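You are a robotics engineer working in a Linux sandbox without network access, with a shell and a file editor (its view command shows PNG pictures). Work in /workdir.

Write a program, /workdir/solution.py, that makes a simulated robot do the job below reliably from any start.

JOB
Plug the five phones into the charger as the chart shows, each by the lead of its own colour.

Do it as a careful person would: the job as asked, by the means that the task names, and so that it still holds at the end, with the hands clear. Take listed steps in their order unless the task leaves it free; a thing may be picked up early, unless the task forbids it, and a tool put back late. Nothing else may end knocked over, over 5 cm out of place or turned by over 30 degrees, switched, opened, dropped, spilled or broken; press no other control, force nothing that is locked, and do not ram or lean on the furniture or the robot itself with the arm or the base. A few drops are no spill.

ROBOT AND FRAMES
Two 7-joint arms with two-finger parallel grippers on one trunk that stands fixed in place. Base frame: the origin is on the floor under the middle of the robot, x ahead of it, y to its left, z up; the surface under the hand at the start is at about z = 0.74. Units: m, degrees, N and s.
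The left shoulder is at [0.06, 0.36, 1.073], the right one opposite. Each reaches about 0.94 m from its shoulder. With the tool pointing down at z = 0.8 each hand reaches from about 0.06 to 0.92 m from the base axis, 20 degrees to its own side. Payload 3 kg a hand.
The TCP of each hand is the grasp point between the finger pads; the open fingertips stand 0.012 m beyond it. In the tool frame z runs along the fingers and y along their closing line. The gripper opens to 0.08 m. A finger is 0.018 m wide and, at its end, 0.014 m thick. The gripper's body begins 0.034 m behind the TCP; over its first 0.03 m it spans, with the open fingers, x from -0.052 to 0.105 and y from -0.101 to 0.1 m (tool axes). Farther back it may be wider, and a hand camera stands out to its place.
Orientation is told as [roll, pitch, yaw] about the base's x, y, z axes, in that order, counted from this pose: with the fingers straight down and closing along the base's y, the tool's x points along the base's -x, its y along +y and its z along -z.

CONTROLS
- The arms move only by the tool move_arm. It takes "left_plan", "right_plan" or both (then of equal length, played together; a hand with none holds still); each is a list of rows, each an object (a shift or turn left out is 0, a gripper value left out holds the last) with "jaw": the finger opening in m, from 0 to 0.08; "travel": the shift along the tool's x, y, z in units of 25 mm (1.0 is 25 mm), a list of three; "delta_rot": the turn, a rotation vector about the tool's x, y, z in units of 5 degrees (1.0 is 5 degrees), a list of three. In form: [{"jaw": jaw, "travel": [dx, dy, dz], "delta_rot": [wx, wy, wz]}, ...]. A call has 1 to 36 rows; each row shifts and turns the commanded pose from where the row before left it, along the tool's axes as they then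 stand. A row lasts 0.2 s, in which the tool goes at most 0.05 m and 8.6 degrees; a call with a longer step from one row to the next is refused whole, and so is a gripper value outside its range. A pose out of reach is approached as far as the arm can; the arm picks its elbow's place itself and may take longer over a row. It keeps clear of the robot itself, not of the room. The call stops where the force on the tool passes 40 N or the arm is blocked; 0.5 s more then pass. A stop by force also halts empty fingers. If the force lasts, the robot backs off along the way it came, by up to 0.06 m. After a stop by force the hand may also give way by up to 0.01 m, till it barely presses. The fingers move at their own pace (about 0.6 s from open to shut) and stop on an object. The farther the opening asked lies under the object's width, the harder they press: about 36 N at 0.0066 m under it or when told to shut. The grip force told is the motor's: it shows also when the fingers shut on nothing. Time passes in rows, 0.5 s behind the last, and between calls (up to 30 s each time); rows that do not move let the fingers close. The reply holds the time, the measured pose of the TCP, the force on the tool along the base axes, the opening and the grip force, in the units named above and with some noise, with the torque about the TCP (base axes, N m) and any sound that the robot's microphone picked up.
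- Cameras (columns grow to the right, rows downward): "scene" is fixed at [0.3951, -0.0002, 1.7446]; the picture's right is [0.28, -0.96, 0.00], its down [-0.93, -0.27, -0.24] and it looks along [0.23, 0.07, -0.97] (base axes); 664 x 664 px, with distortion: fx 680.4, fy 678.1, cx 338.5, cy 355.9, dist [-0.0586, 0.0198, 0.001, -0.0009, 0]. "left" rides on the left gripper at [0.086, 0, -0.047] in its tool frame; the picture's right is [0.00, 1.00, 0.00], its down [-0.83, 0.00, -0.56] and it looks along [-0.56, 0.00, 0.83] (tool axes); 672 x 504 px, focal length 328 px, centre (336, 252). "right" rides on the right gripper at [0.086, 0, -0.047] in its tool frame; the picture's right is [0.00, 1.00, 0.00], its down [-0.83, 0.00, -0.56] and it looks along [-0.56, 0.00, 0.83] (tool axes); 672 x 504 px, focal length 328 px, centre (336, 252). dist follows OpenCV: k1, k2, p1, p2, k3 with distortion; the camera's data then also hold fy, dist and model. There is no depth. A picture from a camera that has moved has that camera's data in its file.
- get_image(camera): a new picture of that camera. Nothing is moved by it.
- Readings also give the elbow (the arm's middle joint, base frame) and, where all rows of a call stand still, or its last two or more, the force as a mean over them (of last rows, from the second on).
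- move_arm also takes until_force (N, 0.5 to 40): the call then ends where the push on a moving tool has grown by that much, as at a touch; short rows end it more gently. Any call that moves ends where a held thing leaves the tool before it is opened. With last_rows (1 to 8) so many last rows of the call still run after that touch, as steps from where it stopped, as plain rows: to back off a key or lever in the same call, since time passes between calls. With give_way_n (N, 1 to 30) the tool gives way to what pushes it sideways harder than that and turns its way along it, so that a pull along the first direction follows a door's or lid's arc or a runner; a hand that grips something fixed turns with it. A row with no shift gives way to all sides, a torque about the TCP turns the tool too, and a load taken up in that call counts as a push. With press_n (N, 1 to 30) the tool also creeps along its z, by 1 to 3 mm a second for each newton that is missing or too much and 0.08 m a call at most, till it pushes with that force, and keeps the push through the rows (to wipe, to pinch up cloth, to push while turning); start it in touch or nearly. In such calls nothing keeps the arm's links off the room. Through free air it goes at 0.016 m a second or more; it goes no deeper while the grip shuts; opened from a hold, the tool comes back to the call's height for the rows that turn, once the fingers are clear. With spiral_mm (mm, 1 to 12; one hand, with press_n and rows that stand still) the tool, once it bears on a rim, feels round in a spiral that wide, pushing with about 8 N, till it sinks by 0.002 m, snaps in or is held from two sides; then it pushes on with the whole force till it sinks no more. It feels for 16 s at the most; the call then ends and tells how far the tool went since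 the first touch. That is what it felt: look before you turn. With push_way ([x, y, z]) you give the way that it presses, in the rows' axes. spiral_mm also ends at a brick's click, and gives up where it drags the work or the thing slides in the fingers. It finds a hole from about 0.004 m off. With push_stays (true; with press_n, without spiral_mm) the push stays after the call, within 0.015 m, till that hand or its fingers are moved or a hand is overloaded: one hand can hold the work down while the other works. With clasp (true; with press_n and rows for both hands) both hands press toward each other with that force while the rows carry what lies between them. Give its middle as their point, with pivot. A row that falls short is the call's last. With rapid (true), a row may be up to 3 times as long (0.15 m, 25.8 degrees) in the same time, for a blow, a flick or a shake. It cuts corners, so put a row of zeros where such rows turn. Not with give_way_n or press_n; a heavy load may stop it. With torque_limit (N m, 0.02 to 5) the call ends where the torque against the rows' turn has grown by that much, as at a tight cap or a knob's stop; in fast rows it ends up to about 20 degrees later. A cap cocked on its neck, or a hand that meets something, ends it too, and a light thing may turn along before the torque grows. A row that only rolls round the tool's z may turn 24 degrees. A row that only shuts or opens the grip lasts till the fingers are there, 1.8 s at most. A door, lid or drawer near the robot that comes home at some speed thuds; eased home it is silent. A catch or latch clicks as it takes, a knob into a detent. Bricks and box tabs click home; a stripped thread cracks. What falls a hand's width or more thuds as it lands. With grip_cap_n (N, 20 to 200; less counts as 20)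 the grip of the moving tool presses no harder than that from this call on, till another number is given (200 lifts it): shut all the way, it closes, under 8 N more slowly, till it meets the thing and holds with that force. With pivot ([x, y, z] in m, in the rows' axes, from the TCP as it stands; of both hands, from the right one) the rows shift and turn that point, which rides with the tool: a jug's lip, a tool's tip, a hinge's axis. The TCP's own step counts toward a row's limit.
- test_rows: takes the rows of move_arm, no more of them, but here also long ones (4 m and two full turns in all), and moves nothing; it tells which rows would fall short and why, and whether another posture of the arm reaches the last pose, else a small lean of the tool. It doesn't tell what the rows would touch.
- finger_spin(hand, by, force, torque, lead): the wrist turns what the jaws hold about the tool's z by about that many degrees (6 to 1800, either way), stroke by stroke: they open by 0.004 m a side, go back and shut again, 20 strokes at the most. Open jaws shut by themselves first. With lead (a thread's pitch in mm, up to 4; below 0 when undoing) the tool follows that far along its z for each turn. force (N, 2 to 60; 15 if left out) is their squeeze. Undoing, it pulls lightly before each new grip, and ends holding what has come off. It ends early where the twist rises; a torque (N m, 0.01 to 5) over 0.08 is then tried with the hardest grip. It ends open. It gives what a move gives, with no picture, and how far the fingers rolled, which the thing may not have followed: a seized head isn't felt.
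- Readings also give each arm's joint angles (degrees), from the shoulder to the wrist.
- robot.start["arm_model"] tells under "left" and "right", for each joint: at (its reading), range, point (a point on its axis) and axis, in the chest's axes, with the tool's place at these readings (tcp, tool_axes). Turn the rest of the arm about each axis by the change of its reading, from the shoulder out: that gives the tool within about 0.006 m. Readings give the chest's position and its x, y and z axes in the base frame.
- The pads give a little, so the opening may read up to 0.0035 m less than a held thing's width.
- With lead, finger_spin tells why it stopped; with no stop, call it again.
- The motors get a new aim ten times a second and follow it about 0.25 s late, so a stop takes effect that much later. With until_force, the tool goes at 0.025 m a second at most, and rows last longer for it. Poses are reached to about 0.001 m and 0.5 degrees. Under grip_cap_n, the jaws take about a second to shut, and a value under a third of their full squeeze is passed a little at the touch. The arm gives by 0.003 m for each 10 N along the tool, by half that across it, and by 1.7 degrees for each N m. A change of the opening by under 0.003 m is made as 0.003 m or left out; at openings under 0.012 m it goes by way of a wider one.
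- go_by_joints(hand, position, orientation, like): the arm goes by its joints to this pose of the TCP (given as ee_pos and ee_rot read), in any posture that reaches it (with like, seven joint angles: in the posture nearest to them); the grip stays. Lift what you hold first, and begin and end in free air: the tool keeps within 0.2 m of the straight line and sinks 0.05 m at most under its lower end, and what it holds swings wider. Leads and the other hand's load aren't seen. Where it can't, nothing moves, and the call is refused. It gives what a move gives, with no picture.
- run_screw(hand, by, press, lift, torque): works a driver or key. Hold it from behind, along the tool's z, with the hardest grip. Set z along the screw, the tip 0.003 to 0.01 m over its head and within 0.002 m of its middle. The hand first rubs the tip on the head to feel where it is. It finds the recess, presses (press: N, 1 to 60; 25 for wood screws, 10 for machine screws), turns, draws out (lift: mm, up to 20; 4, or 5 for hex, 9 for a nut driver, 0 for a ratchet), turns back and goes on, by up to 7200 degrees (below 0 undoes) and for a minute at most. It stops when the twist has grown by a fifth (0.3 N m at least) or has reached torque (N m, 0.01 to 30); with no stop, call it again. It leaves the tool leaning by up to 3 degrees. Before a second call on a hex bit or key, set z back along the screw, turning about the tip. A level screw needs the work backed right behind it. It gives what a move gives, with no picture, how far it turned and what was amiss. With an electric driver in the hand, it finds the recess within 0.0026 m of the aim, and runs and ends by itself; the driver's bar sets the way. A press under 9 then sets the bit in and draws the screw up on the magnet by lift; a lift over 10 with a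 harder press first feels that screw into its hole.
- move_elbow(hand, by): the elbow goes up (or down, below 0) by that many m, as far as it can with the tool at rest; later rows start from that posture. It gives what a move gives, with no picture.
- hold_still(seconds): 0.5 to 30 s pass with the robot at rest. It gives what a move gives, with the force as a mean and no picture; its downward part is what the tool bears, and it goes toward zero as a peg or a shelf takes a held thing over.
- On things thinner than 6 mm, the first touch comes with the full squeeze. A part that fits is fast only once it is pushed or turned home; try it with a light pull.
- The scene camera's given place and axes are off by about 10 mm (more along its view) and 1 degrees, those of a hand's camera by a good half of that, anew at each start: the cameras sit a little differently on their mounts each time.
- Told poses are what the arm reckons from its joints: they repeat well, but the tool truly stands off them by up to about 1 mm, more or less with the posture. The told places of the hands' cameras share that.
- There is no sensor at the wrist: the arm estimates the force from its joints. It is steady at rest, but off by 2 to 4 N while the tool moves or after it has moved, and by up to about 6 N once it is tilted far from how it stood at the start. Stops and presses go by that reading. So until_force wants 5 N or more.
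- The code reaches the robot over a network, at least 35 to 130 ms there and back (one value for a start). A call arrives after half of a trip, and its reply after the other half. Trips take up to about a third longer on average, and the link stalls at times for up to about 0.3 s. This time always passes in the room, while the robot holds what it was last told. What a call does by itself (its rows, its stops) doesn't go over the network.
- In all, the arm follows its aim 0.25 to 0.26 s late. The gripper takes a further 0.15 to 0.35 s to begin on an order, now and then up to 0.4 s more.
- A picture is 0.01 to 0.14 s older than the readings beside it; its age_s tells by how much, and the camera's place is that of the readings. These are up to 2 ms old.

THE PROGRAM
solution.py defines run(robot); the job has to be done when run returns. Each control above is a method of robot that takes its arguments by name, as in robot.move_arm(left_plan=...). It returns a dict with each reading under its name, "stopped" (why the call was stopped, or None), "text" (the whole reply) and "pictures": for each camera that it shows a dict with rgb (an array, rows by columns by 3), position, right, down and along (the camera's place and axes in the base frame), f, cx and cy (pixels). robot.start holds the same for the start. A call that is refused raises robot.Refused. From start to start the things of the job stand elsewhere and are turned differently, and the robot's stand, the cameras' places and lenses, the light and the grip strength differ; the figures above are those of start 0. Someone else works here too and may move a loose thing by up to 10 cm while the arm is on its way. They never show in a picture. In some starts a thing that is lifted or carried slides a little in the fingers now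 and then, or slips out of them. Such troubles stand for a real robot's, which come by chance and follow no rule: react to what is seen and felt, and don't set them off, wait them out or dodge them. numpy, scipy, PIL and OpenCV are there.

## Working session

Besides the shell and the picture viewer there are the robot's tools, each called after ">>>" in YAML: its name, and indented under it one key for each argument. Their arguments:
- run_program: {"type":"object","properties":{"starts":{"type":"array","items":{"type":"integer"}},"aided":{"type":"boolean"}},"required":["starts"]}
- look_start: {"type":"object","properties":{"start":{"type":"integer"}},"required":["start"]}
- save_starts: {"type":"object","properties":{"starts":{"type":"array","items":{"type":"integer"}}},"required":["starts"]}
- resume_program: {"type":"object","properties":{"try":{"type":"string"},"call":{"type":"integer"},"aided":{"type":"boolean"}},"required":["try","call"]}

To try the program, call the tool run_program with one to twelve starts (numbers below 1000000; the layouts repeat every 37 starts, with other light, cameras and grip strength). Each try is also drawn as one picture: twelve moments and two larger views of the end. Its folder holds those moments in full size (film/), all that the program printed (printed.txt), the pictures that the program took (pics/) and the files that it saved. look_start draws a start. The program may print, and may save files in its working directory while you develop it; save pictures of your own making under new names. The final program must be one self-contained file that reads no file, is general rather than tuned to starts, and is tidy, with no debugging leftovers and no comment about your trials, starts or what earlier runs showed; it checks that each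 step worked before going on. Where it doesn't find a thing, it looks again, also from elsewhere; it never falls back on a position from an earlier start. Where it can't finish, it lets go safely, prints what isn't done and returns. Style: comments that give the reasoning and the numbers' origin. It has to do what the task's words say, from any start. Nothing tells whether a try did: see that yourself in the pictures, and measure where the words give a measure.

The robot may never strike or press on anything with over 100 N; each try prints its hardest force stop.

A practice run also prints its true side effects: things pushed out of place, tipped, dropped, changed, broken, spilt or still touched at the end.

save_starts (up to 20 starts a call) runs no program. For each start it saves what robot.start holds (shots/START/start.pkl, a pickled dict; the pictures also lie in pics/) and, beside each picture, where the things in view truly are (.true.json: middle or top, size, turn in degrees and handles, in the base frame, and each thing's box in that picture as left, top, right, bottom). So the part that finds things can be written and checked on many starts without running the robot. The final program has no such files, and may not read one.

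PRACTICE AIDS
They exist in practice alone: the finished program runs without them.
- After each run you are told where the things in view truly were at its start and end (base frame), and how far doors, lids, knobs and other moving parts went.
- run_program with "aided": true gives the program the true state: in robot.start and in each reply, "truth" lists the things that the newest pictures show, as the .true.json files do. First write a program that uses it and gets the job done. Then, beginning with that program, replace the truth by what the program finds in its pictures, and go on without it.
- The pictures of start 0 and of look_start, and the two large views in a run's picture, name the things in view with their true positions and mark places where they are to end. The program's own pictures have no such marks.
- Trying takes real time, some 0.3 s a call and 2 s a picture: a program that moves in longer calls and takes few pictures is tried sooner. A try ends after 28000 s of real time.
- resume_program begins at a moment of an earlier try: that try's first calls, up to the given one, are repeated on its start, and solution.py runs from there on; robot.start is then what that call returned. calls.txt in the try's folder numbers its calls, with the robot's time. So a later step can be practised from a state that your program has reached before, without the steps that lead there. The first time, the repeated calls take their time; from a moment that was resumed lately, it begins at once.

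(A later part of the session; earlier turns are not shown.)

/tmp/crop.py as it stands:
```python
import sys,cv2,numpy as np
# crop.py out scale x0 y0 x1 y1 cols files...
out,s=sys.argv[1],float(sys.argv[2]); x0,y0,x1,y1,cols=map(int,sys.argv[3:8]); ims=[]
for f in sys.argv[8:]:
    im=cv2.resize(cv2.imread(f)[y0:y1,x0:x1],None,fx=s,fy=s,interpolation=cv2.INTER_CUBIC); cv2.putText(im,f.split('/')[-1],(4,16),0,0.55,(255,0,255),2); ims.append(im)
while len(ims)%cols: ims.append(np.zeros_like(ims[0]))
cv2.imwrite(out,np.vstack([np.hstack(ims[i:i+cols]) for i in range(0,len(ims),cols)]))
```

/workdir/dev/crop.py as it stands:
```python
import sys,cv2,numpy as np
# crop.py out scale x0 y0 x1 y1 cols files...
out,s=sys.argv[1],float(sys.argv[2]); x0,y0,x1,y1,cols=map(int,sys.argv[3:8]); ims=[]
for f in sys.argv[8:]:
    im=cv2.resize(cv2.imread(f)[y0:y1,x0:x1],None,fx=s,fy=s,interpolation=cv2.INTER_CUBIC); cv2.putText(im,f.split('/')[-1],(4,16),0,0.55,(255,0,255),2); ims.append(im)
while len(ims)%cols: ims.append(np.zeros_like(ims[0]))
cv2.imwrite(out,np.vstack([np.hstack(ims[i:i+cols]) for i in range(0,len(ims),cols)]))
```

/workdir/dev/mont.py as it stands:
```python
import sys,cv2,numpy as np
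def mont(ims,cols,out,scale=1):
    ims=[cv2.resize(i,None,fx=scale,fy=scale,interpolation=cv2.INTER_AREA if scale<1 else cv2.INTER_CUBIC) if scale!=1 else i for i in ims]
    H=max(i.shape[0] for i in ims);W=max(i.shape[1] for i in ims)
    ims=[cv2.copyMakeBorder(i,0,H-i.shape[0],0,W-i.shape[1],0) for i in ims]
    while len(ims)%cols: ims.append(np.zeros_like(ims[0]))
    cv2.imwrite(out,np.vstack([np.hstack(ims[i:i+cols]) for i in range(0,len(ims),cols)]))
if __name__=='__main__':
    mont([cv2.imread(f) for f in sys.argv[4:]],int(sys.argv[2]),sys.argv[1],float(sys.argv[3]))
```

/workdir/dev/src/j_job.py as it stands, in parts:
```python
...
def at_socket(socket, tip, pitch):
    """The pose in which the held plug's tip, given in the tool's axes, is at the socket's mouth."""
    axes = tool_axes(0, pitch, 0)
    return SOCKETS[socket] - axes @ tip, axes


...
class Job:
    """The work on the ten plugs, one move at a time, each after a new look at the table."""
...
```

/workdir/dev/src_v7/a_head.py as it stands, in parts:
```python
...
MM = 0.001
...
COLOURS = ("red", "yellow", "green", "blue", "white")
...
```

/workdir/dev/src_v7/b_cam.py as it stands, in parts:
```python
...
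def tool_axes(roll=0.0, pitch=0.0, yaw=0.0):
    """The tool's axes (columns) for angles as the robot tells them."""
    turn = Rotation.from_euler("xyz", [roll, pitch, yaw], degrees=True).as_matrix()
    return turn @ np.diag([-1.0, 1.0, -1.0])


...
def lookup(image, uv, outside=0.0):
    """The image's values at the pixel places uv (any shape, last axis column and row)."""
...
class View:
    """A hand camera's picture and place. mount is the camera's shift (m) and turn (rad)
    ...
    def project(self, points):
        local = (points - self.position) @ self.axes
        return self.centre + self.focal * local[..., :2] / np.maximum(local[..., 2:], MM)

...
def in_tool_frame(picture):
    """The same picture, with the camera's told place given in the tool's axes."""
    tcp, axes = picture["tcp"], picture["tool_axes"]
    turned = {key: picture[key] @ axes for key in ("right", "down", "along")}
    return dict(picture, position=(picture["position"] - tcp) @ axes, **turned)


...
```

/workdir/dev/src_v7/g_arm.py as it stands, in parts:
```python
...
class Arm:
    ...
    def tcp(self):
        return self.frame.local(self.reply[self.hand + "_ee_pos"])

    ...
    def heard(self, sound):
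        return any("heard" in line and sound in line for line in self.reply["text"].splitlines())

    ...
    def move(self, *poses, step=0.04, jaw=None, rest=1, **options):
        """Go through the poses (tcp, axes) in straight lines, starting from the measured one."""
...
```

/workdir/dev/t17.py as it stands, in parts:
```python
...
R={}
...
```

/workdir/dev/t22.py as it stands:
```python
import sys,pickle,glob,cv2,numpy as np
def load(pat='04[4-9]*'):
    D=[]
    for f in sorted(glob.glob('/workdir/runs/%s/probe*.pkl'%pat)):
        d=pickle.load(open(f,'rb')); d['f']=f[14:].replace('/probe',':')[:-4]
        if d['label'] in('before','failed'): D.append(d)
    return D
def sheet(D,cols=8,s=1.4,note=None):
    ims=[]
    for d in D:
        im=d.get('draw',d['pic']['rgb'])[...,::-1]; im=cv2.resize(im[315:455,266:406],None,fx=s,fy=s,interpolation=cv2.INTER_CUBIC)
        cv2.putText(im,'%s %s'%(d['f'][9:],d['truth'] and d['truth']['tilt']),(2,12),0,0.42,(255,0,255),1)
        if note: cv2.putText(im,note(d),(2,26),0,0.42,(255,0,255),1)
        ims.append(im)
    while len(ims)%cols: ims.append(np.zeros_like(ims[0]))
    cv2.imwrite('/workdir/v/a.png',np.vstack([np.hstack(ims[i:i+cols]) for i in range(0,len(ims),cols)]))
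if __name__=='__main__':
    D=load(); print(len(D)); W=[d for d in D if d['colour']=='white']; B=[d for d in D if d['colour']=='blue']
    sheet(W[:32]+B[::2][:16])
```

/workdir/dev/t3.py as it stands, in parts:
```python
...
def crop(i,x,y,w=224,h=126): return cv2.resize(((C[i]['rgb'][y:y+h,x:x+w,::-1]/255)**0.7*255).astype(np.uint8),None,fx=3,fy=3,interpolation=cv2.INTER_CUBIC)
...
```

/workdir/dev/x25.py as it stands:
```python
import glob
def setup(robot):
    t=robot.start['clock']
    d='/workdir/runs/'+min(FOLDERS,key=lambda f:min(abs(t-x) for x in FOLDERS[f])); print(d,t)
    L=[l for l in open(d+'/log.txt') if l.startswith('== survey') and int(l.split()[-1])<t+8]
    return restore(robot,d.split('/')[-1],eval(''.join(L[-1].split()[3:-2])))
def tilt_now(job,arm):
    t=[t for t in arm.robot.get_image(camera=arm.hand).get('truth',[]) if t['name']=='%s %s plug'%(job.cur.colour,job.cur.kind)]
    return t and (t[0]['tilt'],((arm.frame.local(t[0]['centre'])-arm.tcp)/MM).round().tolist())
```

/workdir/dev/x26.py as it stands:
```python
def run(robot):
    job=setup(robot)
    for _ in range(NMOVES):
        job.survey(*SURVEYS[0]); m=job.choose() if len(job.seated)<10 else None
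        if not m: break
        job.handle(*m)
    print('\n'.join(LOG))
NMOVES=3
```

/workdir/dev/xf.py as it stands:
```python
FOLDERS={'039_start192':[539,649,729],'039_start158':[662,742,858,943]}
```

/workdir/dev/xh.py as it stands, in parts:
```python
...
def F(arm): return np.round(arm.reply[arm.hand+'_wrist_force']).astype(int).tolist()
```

```bash
cd /workdir; P=runs/050_start192/pics; ls $P | grep png | tr '\n' ' '; F=$(ls $P/*_right.png | sed -n '3p'); G=$(ls $P/*_left.png | sed -n '2p'); python3 dev/mont.py v/a.png 2 1 $F $G
```

```text
433_left.png 435_right.png 443_right.png 444_right.png 455_right.png 457_left.png 465_right.png 466_right.png 477_right.png 479_left.png 487_left.png 489_left.png 490_left.png 
```

View /workdir/v/a.png

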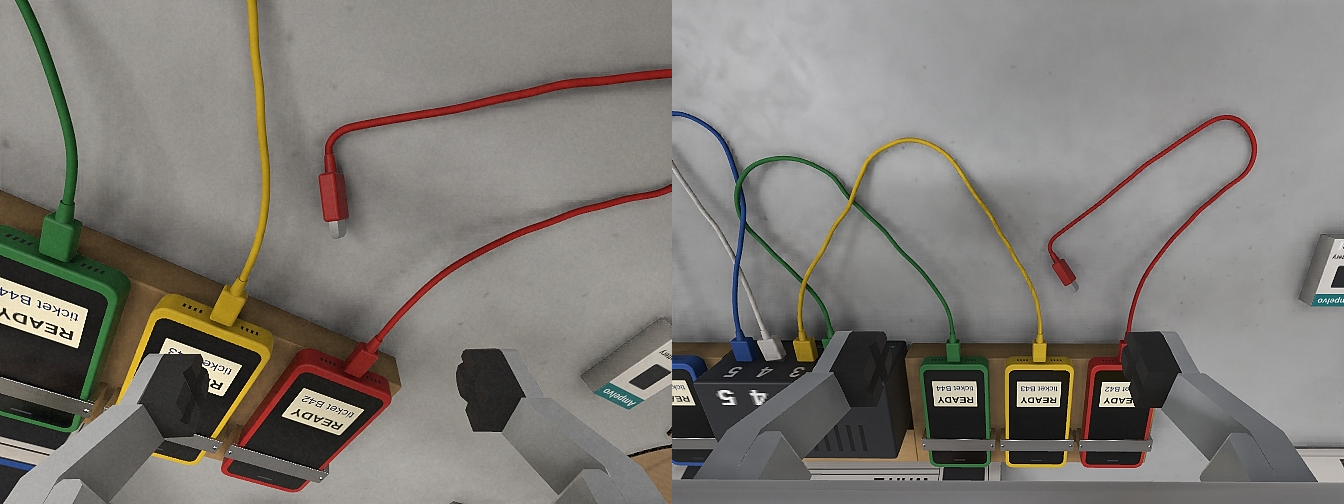

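>>> resume_program:
  try: "039_start158"
  call: 471
  aided: true

```text
start 158: the program ran to its end; ended at 1101 s after 86 calls; force stops 0; side effects: none; picture: runs/052_start158/film.png
truly, at the start (base frame, m): red charging lead middle [0.526, 0.146, 0.742]; red small plug middle [0.649, 0.204, 0.744], turned -78.0 degrees; red large plug middle [0.662, 0.141, 0.744], turned -78.0 degrees; yellow charging lead middle [0.446, -0.046, 0.742]; yellow small plug middle [0.581, -0.037, 0.744], turned -100.0 degrees; yellow large plug middle [0.57, -0.101, 0.744], turned -100.0 degrees; green charging lead middle [0.491, -0.146, 0.742]; green small plug middle [0.628, -0.107, 0.744], turned -83.0 degrees; green large plug middle [0.617, -0.167, 0.744], turned -88.0 degrees; blue charging lead middle [0.558, -0.194, 0.745]; blue small plug middle [0.626, -0.089, 0.75], turned -26.0 degrees; blue large plug middle [0.693, -0.186, 0.744], turned -88.0 degrees; white charging lead middle [0.585, -0.292, 0.743]; white small plug middle [0.678, -0.391, 0.744], turned -123.0 degrees; white large plug middle [0.713, -0.337, 0.744], turned -121.0 degrees; boxed battery middle [0.649, 0.36, 0.748], turned -90.0 degrees
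truly, at the end (base frame, m): red charging lead middle [0.61, 0.031, 0.757]; red small plug middle [0.726, 0.157, 0.774], turned -89.0 degrees; red large plug middle [0.726, -0.096, 0.774], turned -90.0 degrees; yellow charging lead middle [0.558, 0.012, 0.751]; yellow small plug middle [0.726, 0.073, 0.774], turned -87.0 degrees; yellow large plug middle [0.598, -0.131, 0.755], turned -111.0 degrees; green charging lead middle [0.597, -0.063, 0.754]; green small plug middle [0.726, -0.011, 0.774], turned -90.0 degrees; green large plug middle [0.726, -0.125, 0.774], turned -95.0 degrees; blue charging lead middle [0.597, -0.271, 0.755]; blue small plug middle [0.726, -0.301, 0.774], turned -90.0 degrees; blue large plug middle [0.726, -0.216, 0.774], turned -88.0 degrees; white charging lead middle [0.602, -0.287, 0.758]; white small plug middle [0.726, -0.385, 0.774], turned -90.0 degrees; white large plug middle [0.725, -0.188, 0.774], turned -83.0 degrees; boxed battery middle [0.649, 0.36, 0.748], turned -90.0 degrees
truly, parts that move: brown box right front ear turns from 90 (shut) to 0 (open) degrees: -0 at the start, -0 to -0 on the way, -0 at the end
/workdir/runs/039_start158 941.0
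The large yellow plug did not go in, and has to be taken anew.
== survey 0 [0, 1, 3, 4, 5, 6, 7, 8, 9] t 945
  spread 0.0207
  near large [-0.143  0.005] -36.25 0.96 pitch 15
  probe table tilt 90 yaw -126.0 rel [ -24.61   18.29 -110.4 ] ft 9 z 4.7 F [ 2.  1. -1.]
  grasp True [-0.15  0.01] 0.0 -10 4.4 0.017 0.1
  down [-0.233 -0.01   0.175] None
  gap 0.016
  levelled [ 0.567  0.39  -0.125] 0.016
  probe lifted tilt 90 yaw -126.0 rel [ 13.    -9.99 -13.4 ] ft 9 z 47.7 F [ 2.  3. -0.]
  felt 0 0 0 [-1.17  0.68  0.04] False
  felt 0 0 2 [-1.17  0.18  2.34] False
  felt 8 0 1.3 [0.01 0.88 1.4 ] False
  felt 16 0 2.3 [ 0.95 -0.12  2.14] False
  pushed 16 0 2.3 [ 8.35  0.68 -2.26] False
  felt 0 0 -2.5 [ 3.83 -0.22 -3.66] False
  pushed 0 0 -2.5 [13.23  0.49 -6.66] False
  probe failed tilt 167 yaw -90.0 rel [12.2  -0.39 -3.4 ] ft 34 z 40.7 F [2. 2. 2.]
  put down at [-0.128  0.004] -25.0
  carried [0.183 0.325] None
== survey 1 [0, 1, 3, 4, 5, 6, 7, 8, 9] t 1044
  near large [-0.09   0.003] 2.5 0.8 pitch 15
  probe table tilt 112 yaw -114.0 rel [-34.3   -7.92 -99.1 ] ft 30 z 15.7 F [ 1. -0.  1.]
  grasp False [-0.116  0.003] -18.0 0 0.4 0.004 0.68
  down [-0.481  0.017  0.251] None
  gap 0.0023
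  put down at [-0.145  0.006] -15.5
  carried [0.28 0.73] None
== survey 2 [0, 1, 3, 4, 5, 6, 7, 8, 9] t 1074
  near large [-0.12   0.001] -4.5 0.86 pitch 15
  probe table tilt 115 yaw -118.0 rel [-34.9    4.58 -98.6 ] ft 31 z 15.7 F [-0.  2.  1.]
  grasp False [-0.161  0.021] -57.0 0 0.4 0.004 0.66
  down [ 0.09 -1.34  0.65] None
  gap 0.0027
  put down at [-0.179  0.045] -61.5
  carried [-0.551  0.076] None
```

```bash
cd /workdir; cat > dev/x27.py <<'E'
def push_home(self,g,socket,tip,away):
    arm=g.arm
    for tilt,y,z in ((0,0,0),(0,0,2)):
        touch,axes=at_socket(socket,tip,g.pitch-tilt); aim=touch+np.array([0,y,z])*MM
        arm.move((aim-[4*MM,0,0],axes),step=0.001,rest=2); print('  before',((arm.tcp-touch)/MM).round(1),F(arm),tilt_now(self,arm))
        st=arm.move((aim+[0.012,0,0],axes),step=0.0007,rest=0,until_force=9)
        print((tilt,y,z),((arm.tcp-touch)/MM).round(1),arm.heard('snap'),F(arm),tilt_now(self,arm))
        arm.move((np.r_[aim[0]-4*MM,arm.tcp[1:]],axes),step=0.003)
    return False
Job.push_home=push_home
_app=Job.approach
def approach(self,arm,touch,axes,offsets):
    print('  above',((arm.tcp-touch)/MM).round(1),tilt_now(self,arm))
    return _app(self,arm,touch,axes,offsets)
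Job.approach=approach
NMOVES=4
E
dev/mk.sh dev/z_dev.py dev/z_probe.py dev/xh.py dev/x25.py dev/x26.py dev/x27.py dev/xf.py
```

```text
1719 solution.py
```

>>> resume_program:
  try: "039_start158"
  call: 471
  aided: true

```text
start 158: the program ran to its end; ended at 1196 s after 146 calls; force stops 0; side effects: none; picture: runs/053_start158/film.png
truly, at the start (base frame, m): red charging lead middle [0.526, 0.146, 0.742]; red small plug middle [0.649, 0.204, 0.744], turned -78.0 degrees; red large plug middle [0.662, 0.141, 0.744], turned -78.0 degrees; yellow charging lead middle [0.446, -0.046, 0.742]; yellow small plug middle [0.581, -0.037, 0.744], turned -100.0 degrees; yellow large plug middle [0.57, -0.101, 0.744], turned -100.0 degrees; green charging lead middle [0.491, -0.146, 0.742]; green small plug middle [0.628, -0.107, 0.744], turned -83.0 degrees; green large plug middle [0.617, -0.167, 0.744], turned -88.0 degrees; blue charging lead middle [0.558, -0.194, 0.745]; blue small plug middle [0.626, -0.089, 0.75], turned -26.0 degrees; blue large plug middle [0.693, -0.186, 0.744], turned -88.0 degrees; white charging lead middle [0.585, -0.292, 0.743]; white small plug middle [0.678, -0.391, 0.744], turned -123.0 degrees; white large plug middle [0.713, -0.337, 0.744], turned -121.0 degrees; boxed battery middle [0.649, 0.36, 0.748], turned -90.0 degrees
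truly, at the end (base frame, m): red charging lead middle [0.61, 0.032, 0.758]; red small plug middle [0.726, 0.157, 0.774], turned -89.0 degrees; red large plug middle [0.726, -0.096, 0.774], turned -90.0 degrees; yellow charging lead middle [0.562, -0.007, 0.75]; yellow small plug middle [0.726, 0.073, 0.774], turned -87.0 degrees; yellow large plug middle [0.62, -0.159, 0.744], turned -119.0 degrees; green charging lead middle [0.597, -0.062, 0.754]; green small plug middle [0.726, -0.011, 0.774], turned -90.0 degrees; green large plug middle [0.726, -0.125, 0.774], turned -96.0 degrees; blue charging lead middle [0.597, -0.271, 0.755]; blue small plug middle [0.726, -0.301, 0.774], turned -90.0 degrees; blue large plug middle [0.726, -0.216, 0.774], turned -88.0 degrees; white charging lead middle [0.602, -0.288, 0.758]; white small plug middle [0.726, -0.385, 0.774], turned -90.0 degrees; white large plug middle [0.725, -0.188, 0.774], turned -82.0 degrees; boxed battery middle [0.649, 0.36, 0.748], turned -90.0 degrees
truly, parts that move: brown box right front ear turns from 90 (shut) to 0 (open) degrees: -0 at the start, -0 to -0 on the way, -0 at the end
] (90, [17.0, 0.0, -12.0])
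(0, 0, 0) [ 1.  -0.   0.4] False [-1, 0, 0] (90, [16.0, -0.0, -12.0])
  before [-4.3 -0.4  1.8] [2, 2, 0] (90, [16.0, 0.0, -13.0])
(0, 0, 2) [ 1.8 -0.   1.9] False [2, 1, -1] (86, [16.0, -0.0, -13.0])
The large yellow plug did not go in, and has to be taken anew.
  above [-13.5  -0.1  15.5] (91, [16.0, -0.0, -13.0])
  before [-3.6  0.1 -0.1] [1, 2, 1] (90, [16.0, -0.0, -14.0])
(0, 0, 0) [2.1 0.1 0.3] False [3, 2, -1] (91, [17.0, -0.0, -13.0])
  before [-4.3  0.3  1.6] [3, 2, -1] (91, [17.0, -1.0, -13.0])
(0, 0, 2) [ 2. -0.  2.] False [2, 4, -1] (87, [17.0, -0.0, -14.0])
The large yellow plug did not go in, and has to be taken anew.
== survey 0 [0, 1, 3, 4, 5, 6, 7, 8, 9] t 945
  spread 0.0207
  near large [-0.143  0.005] -35.5 0.96 pitch 15
  probe table tilt 90 yaw -126.0 rel [ -24.01   18.99 -111.  ] ft 9 z 4.7 F [ 1.  4. -1.]
  grasp True [-0.15  0.01] 0.0 -10 4.4 0.017 0.1
  down [-0.36 -0.12  1.48] None
  gap 0.016
  levelled [ 0.338 -0.019  0.075] 0.016
  probe lifted tilt 90 yaw -126.0 rel [ 12.9   -9.79 -12.7 ] ft 9 z 48.7 F [ 1.  3. -1.]
  put down at [-0.128  0.004] -25.0
  carried [-0.62 -0.78] None
== survey 1 [0, 1, 3, 4, 5, 6, 7, 8, 9] t 1015
  spread 0.0207
  near large [-0.119 -0.001] -30.0 0.96 pitch 15
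  probe table tilt 90 yaw -120.0 rel [ -26.71   15.09 -110.7 ] ft 9 z 4.7 F [ 1.  4. -0.]
  grasp True [-0.127  0.003] 0.0 -10 4.4 0.017 0.1
  down [-0.24 -0.69 -0.62] None
  gap 0.016
  levelled [ 0.46 -0.49 -0.82] 0.016
  probe lifted tilt 90 yaw -120.0 rel [ 13.8   -8.59 -12.1 ] ft 10 z 48.7 F [ 2.  2. -0.]
  put down at [-0.148  0.004] -25.0
  carried [0.583 0.015] None
== survey 2 [0, 1, 3, 4, 5, 6, 7, 8, 9] t 1087
  spread 0.0207
  near large [-0.139 -0.001] -34.5 0.96 pitch 15
  probe table tilt 90 yaw -124.0 rel [ -27.51   17.99 -110.9 ] ft 9 z 4.7 F [ 1.  1. -1.]
  grasp False [-0.141  0.001] 0.0 -10 1.2 0.017 0.0
  down [-0.421  0.399 -0.125] None
  gap 0.0164
  put down at [-0.163  0.001] -25.0
  carried [0.55 0.74] None
== survey 3 [0, 1, 3, 4, 5, 6, 7, 8, 9] t 1130
  spread 0.0211
  near large [-0.158 -0.002] -39.25 0.96 pitch 15
  probe table tilt 90 yaw -130.0 rel [ -23.51   18.99 -110.7 ] ft 9 z 4.7 F [ 1.  2. -0.]
  grasp True [-0.165  0.004] 0.0 -10 4.4 0.017 0.1
  down [-0.157  0.348  0.475] None
  gap 0.016
  levelled [0.64 0.25 0.08] 0.016
  probe lifted tilt 90 yaw -129.0 rel [ 13.01 -10.79 -13.6 ] ft 9 z 48.7 F [ 2.  3. -1.]
  put down at [-0.128  0.004] -25.0
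  carried [ 0.583 -0.175] None
```

```bash
cd /workdir; head -22 runs/053_start158/printed.txt; P=runs/053_start158/pics; ls $P | grep png | head -14 | tr '\n' ' '; cat > /tmp/m.sh <<E
python3 dev/crop.py v/a.png 1.6 176 250 496 504 3 \$(ls $P/*_right.png | sed -n '5,10p')
E
sh /tmp/m.sh
```

```text
/workdir/runs/039_start158 941.0
  above [-13.4  -0.3  15.2] (90, [16.0, 0.0, -13.0])
  before [-3.4 -0.1  0.4] [0, 4, 1] (90, [16.0, -0.0, -13.0])
(0, 0, 0) [2.1 0.2 0.5] False [2, 4, 0] (89, [17.0, -0.0, -13.0])
  before [-4.6 -0.3  1.9] [2, 2, -1] (89, [16.0, 0.0, -13.0])
(0, 0, 2) [2.4 0.2 2. ] False [1, 3, 0] (86, [16.0, -0.0, -14.0])
The large yellow plug did not go in, and has to be taken anew.
  above [-13.2  -0.1  15.5] (90, [17.0, -0.0, -12.0])
  before [-4.3 -0.3  0.1] [0, 1, 1] (90, [17.0, 0.0, -12.0])
(0, 0, 0) [ 1.  -0.   0.4] False [-1, 0, 0] (90, [16.0, -0.0, -12.0])
  before [-4.3 -0.4  1.8] [2, 2, 0] (90, [16.0, 0.0, -13.0])
(0, 0, 2) [ 1.8 -0.   1.9] False [2, 1, -1] (86, [16.0, -0.0, -13.0])
The large yellow plug did not go in, and has to be taken anew.
  above [-13.5  -0.1  15.5] (91, [16.0, -0.0, -13.0])
  before [-3.6  0.1 -0.1] [1, 2, 1] (90, [16.0, -0.0, -14.0])
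(0, 0, 0) [2.1 0.1 0.3] False [3, 2, -1] (91, [17.0, -0.0, -13.0])
  before [-4.3  0.3  1.6] [3, 2, -1] (91, [17.0, -1.0, -13.0])
(0, 0, 2) [ 2. -0.  2.] False [2, 4, -1] (87, [17.0, -0.0, -14.0])
The large yellow plug did not go in, and has to be taken anew.
== survey 0 [0, 1, 3, 4, 5, 6, 7, 8, 9] t 945
  spread 0.0207
  near large [-0.143  0.005] -35.5 0.96 pitch 15
534_left.png 536_right.png 544_right.png 545_right.png 552_right.png 554_right.png 558_right.png 560_right.png 564_right.png 566_right.png 575_right.png 577_left.png 585_right.png 586_right.png 
```

View /workdir/v/a.png

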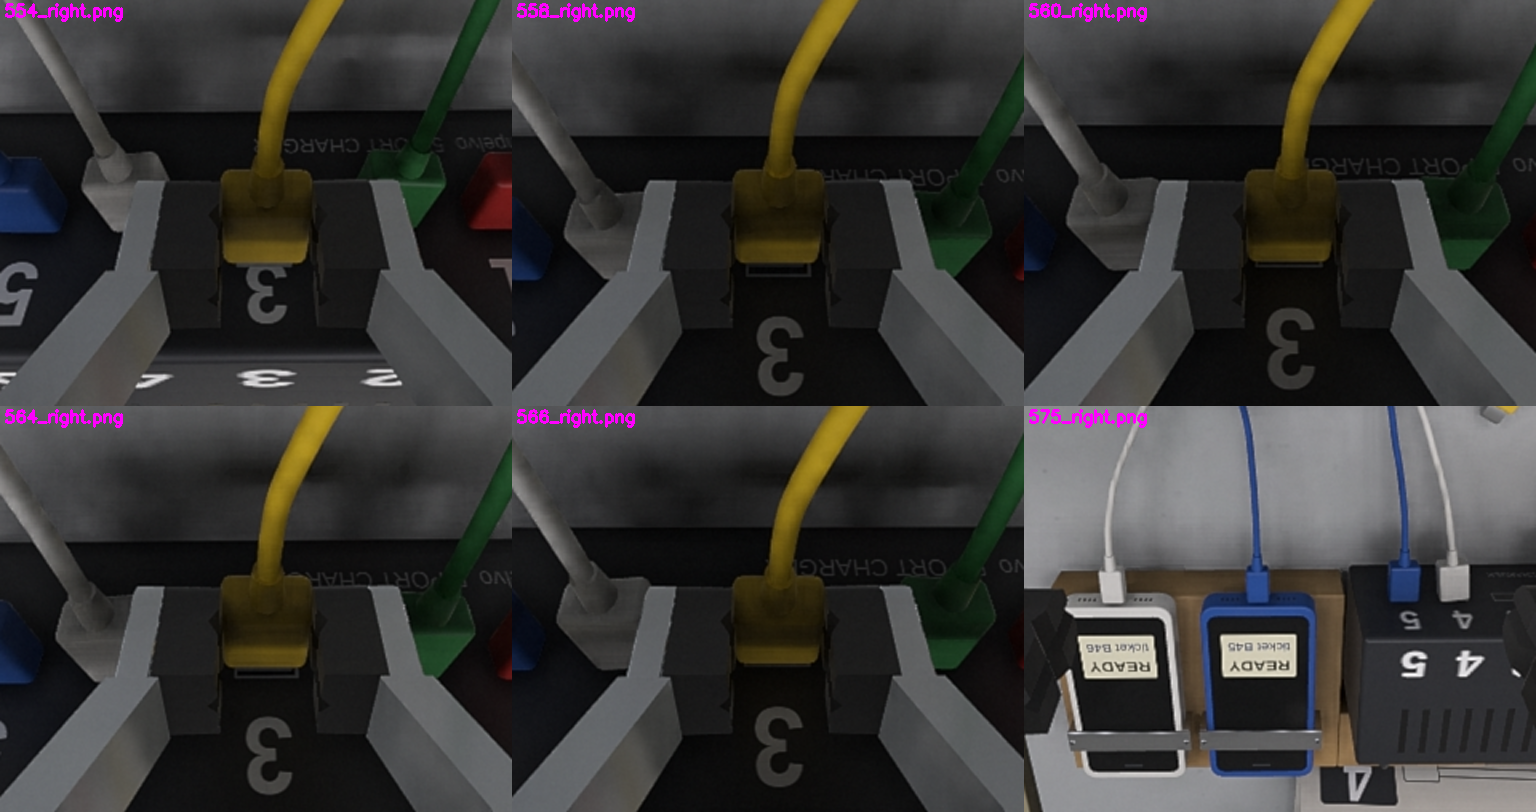

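```bash
cd /workdir; cat dev/lib.py | head -20; cat > dev/t23.py <<'E'
from lib import *
from t22 import load,sheet
def profile(d,delta):
    view=View(in_tool_frame(d['pic']),d['mount']); gp=d['grasp'][0]
    ax=tool_axes(0,gp,0); fwd,up=ax[0],ax[2]   # world x and z in tool axes
    edge=d['tip']-0.009*fwd+0.0045*up
    pinch=np.array([0,0,0.010]); R=Rotation.from_rotvec([0,np.radians(delta),0]).as_matrix()
    edge=pinch+R@(edge-pinch); up=R@up
    zs=np.arange(-4,6.01,0.25)
    pts=edge+zs[:,None,None]*MM*up+np.arange(-5,5.1,0.5)[None,:,None]*MM*np.array([0,1,0])
    return zs,np.median(lookup(view.rgb.max(axis=2).astype(np.float32),view.project(pts)),axis=1),(edge-(d['tip']-0.009*fwd+0.0045*ax[2]))@ax[2]
if __name__=='__main__':
    D=[d for d in load() if d['tip'] is not None]
    # those seen nearly level
    D=[d for d in D if d['truth'] and abs(d['truth']['tilt']-90)<=3]
    print(len(D))
    import matplotlib; matplotlib.use('Agg'); import matplotlib.pyplot as plt
    fig,axs=plt.subplots(5,1,figsize=(12,14))
    for d in D:
        zs,p,_=profile(d,0); axs[COLOURS.index(d['colour'])].semilogy(zs,p,lw=0.8)
    plt.tight_layout(); plt.savefig('/workdir/v/a.png',dpi=80)
E
cd dev; python3 t23.py
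```

```text
import glob,pickle,sys,os
sys.path.insert(0,'/workdir/dev')
from mont import mont
for _f in sorted(glob.glob('/workdir/dev/src/*.py')): exec(compile(open(_f).read(),_f,'exec'))
np.set_printoptions(precision=4,suppress=True,linewidth=160)
def oldlog(d):
    out={}
    for tag,h,r,l in pickle.load(open(d+'/log.pkl','rb')):
        p=dict(r['pictures'][h],tcp=np.array(l[h+'_ee_pos']),tool_axes=tool_axes(*l[h+'_ee_rot']),gap=l[h+'_finger_gap'],truth=r.get('truth'))
        out.setdefault(h,{}).setdefault(tag,[]).append(p)
    return out
def load10():
    out={}
    for d in sorted(glob.glob('/workdir/runs/010_*')):
        out[int(d.split('start')[1])]=pickle.load(open(d+'/log.pkl','rb'))
    return out
def local_view(p,o):
    F=Frame(o['rack'][0]-[0,0,PORT_Z],o['rack'][1])
    q=dict(p,position=F.local(p['position']),tcp=F.local(p['tcp']),tool_axes=F.axes.T@p['tool_axes'],**{k:p[k]@F.axes for k in('right','down','along')})
    v=View(q,o['mount']); v.frame=F; return v
58Traceback (most recent call last):
  File "/workdir/dev/t23.py", line 17, in <module>
    import matplotlib; matplotlib.use('Agg'); import matplotlib.pyplot as plt
    ^^^^^^^^^^^^^^^^^
ModuleNotFoundError: No module named 'matplotlib'
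```

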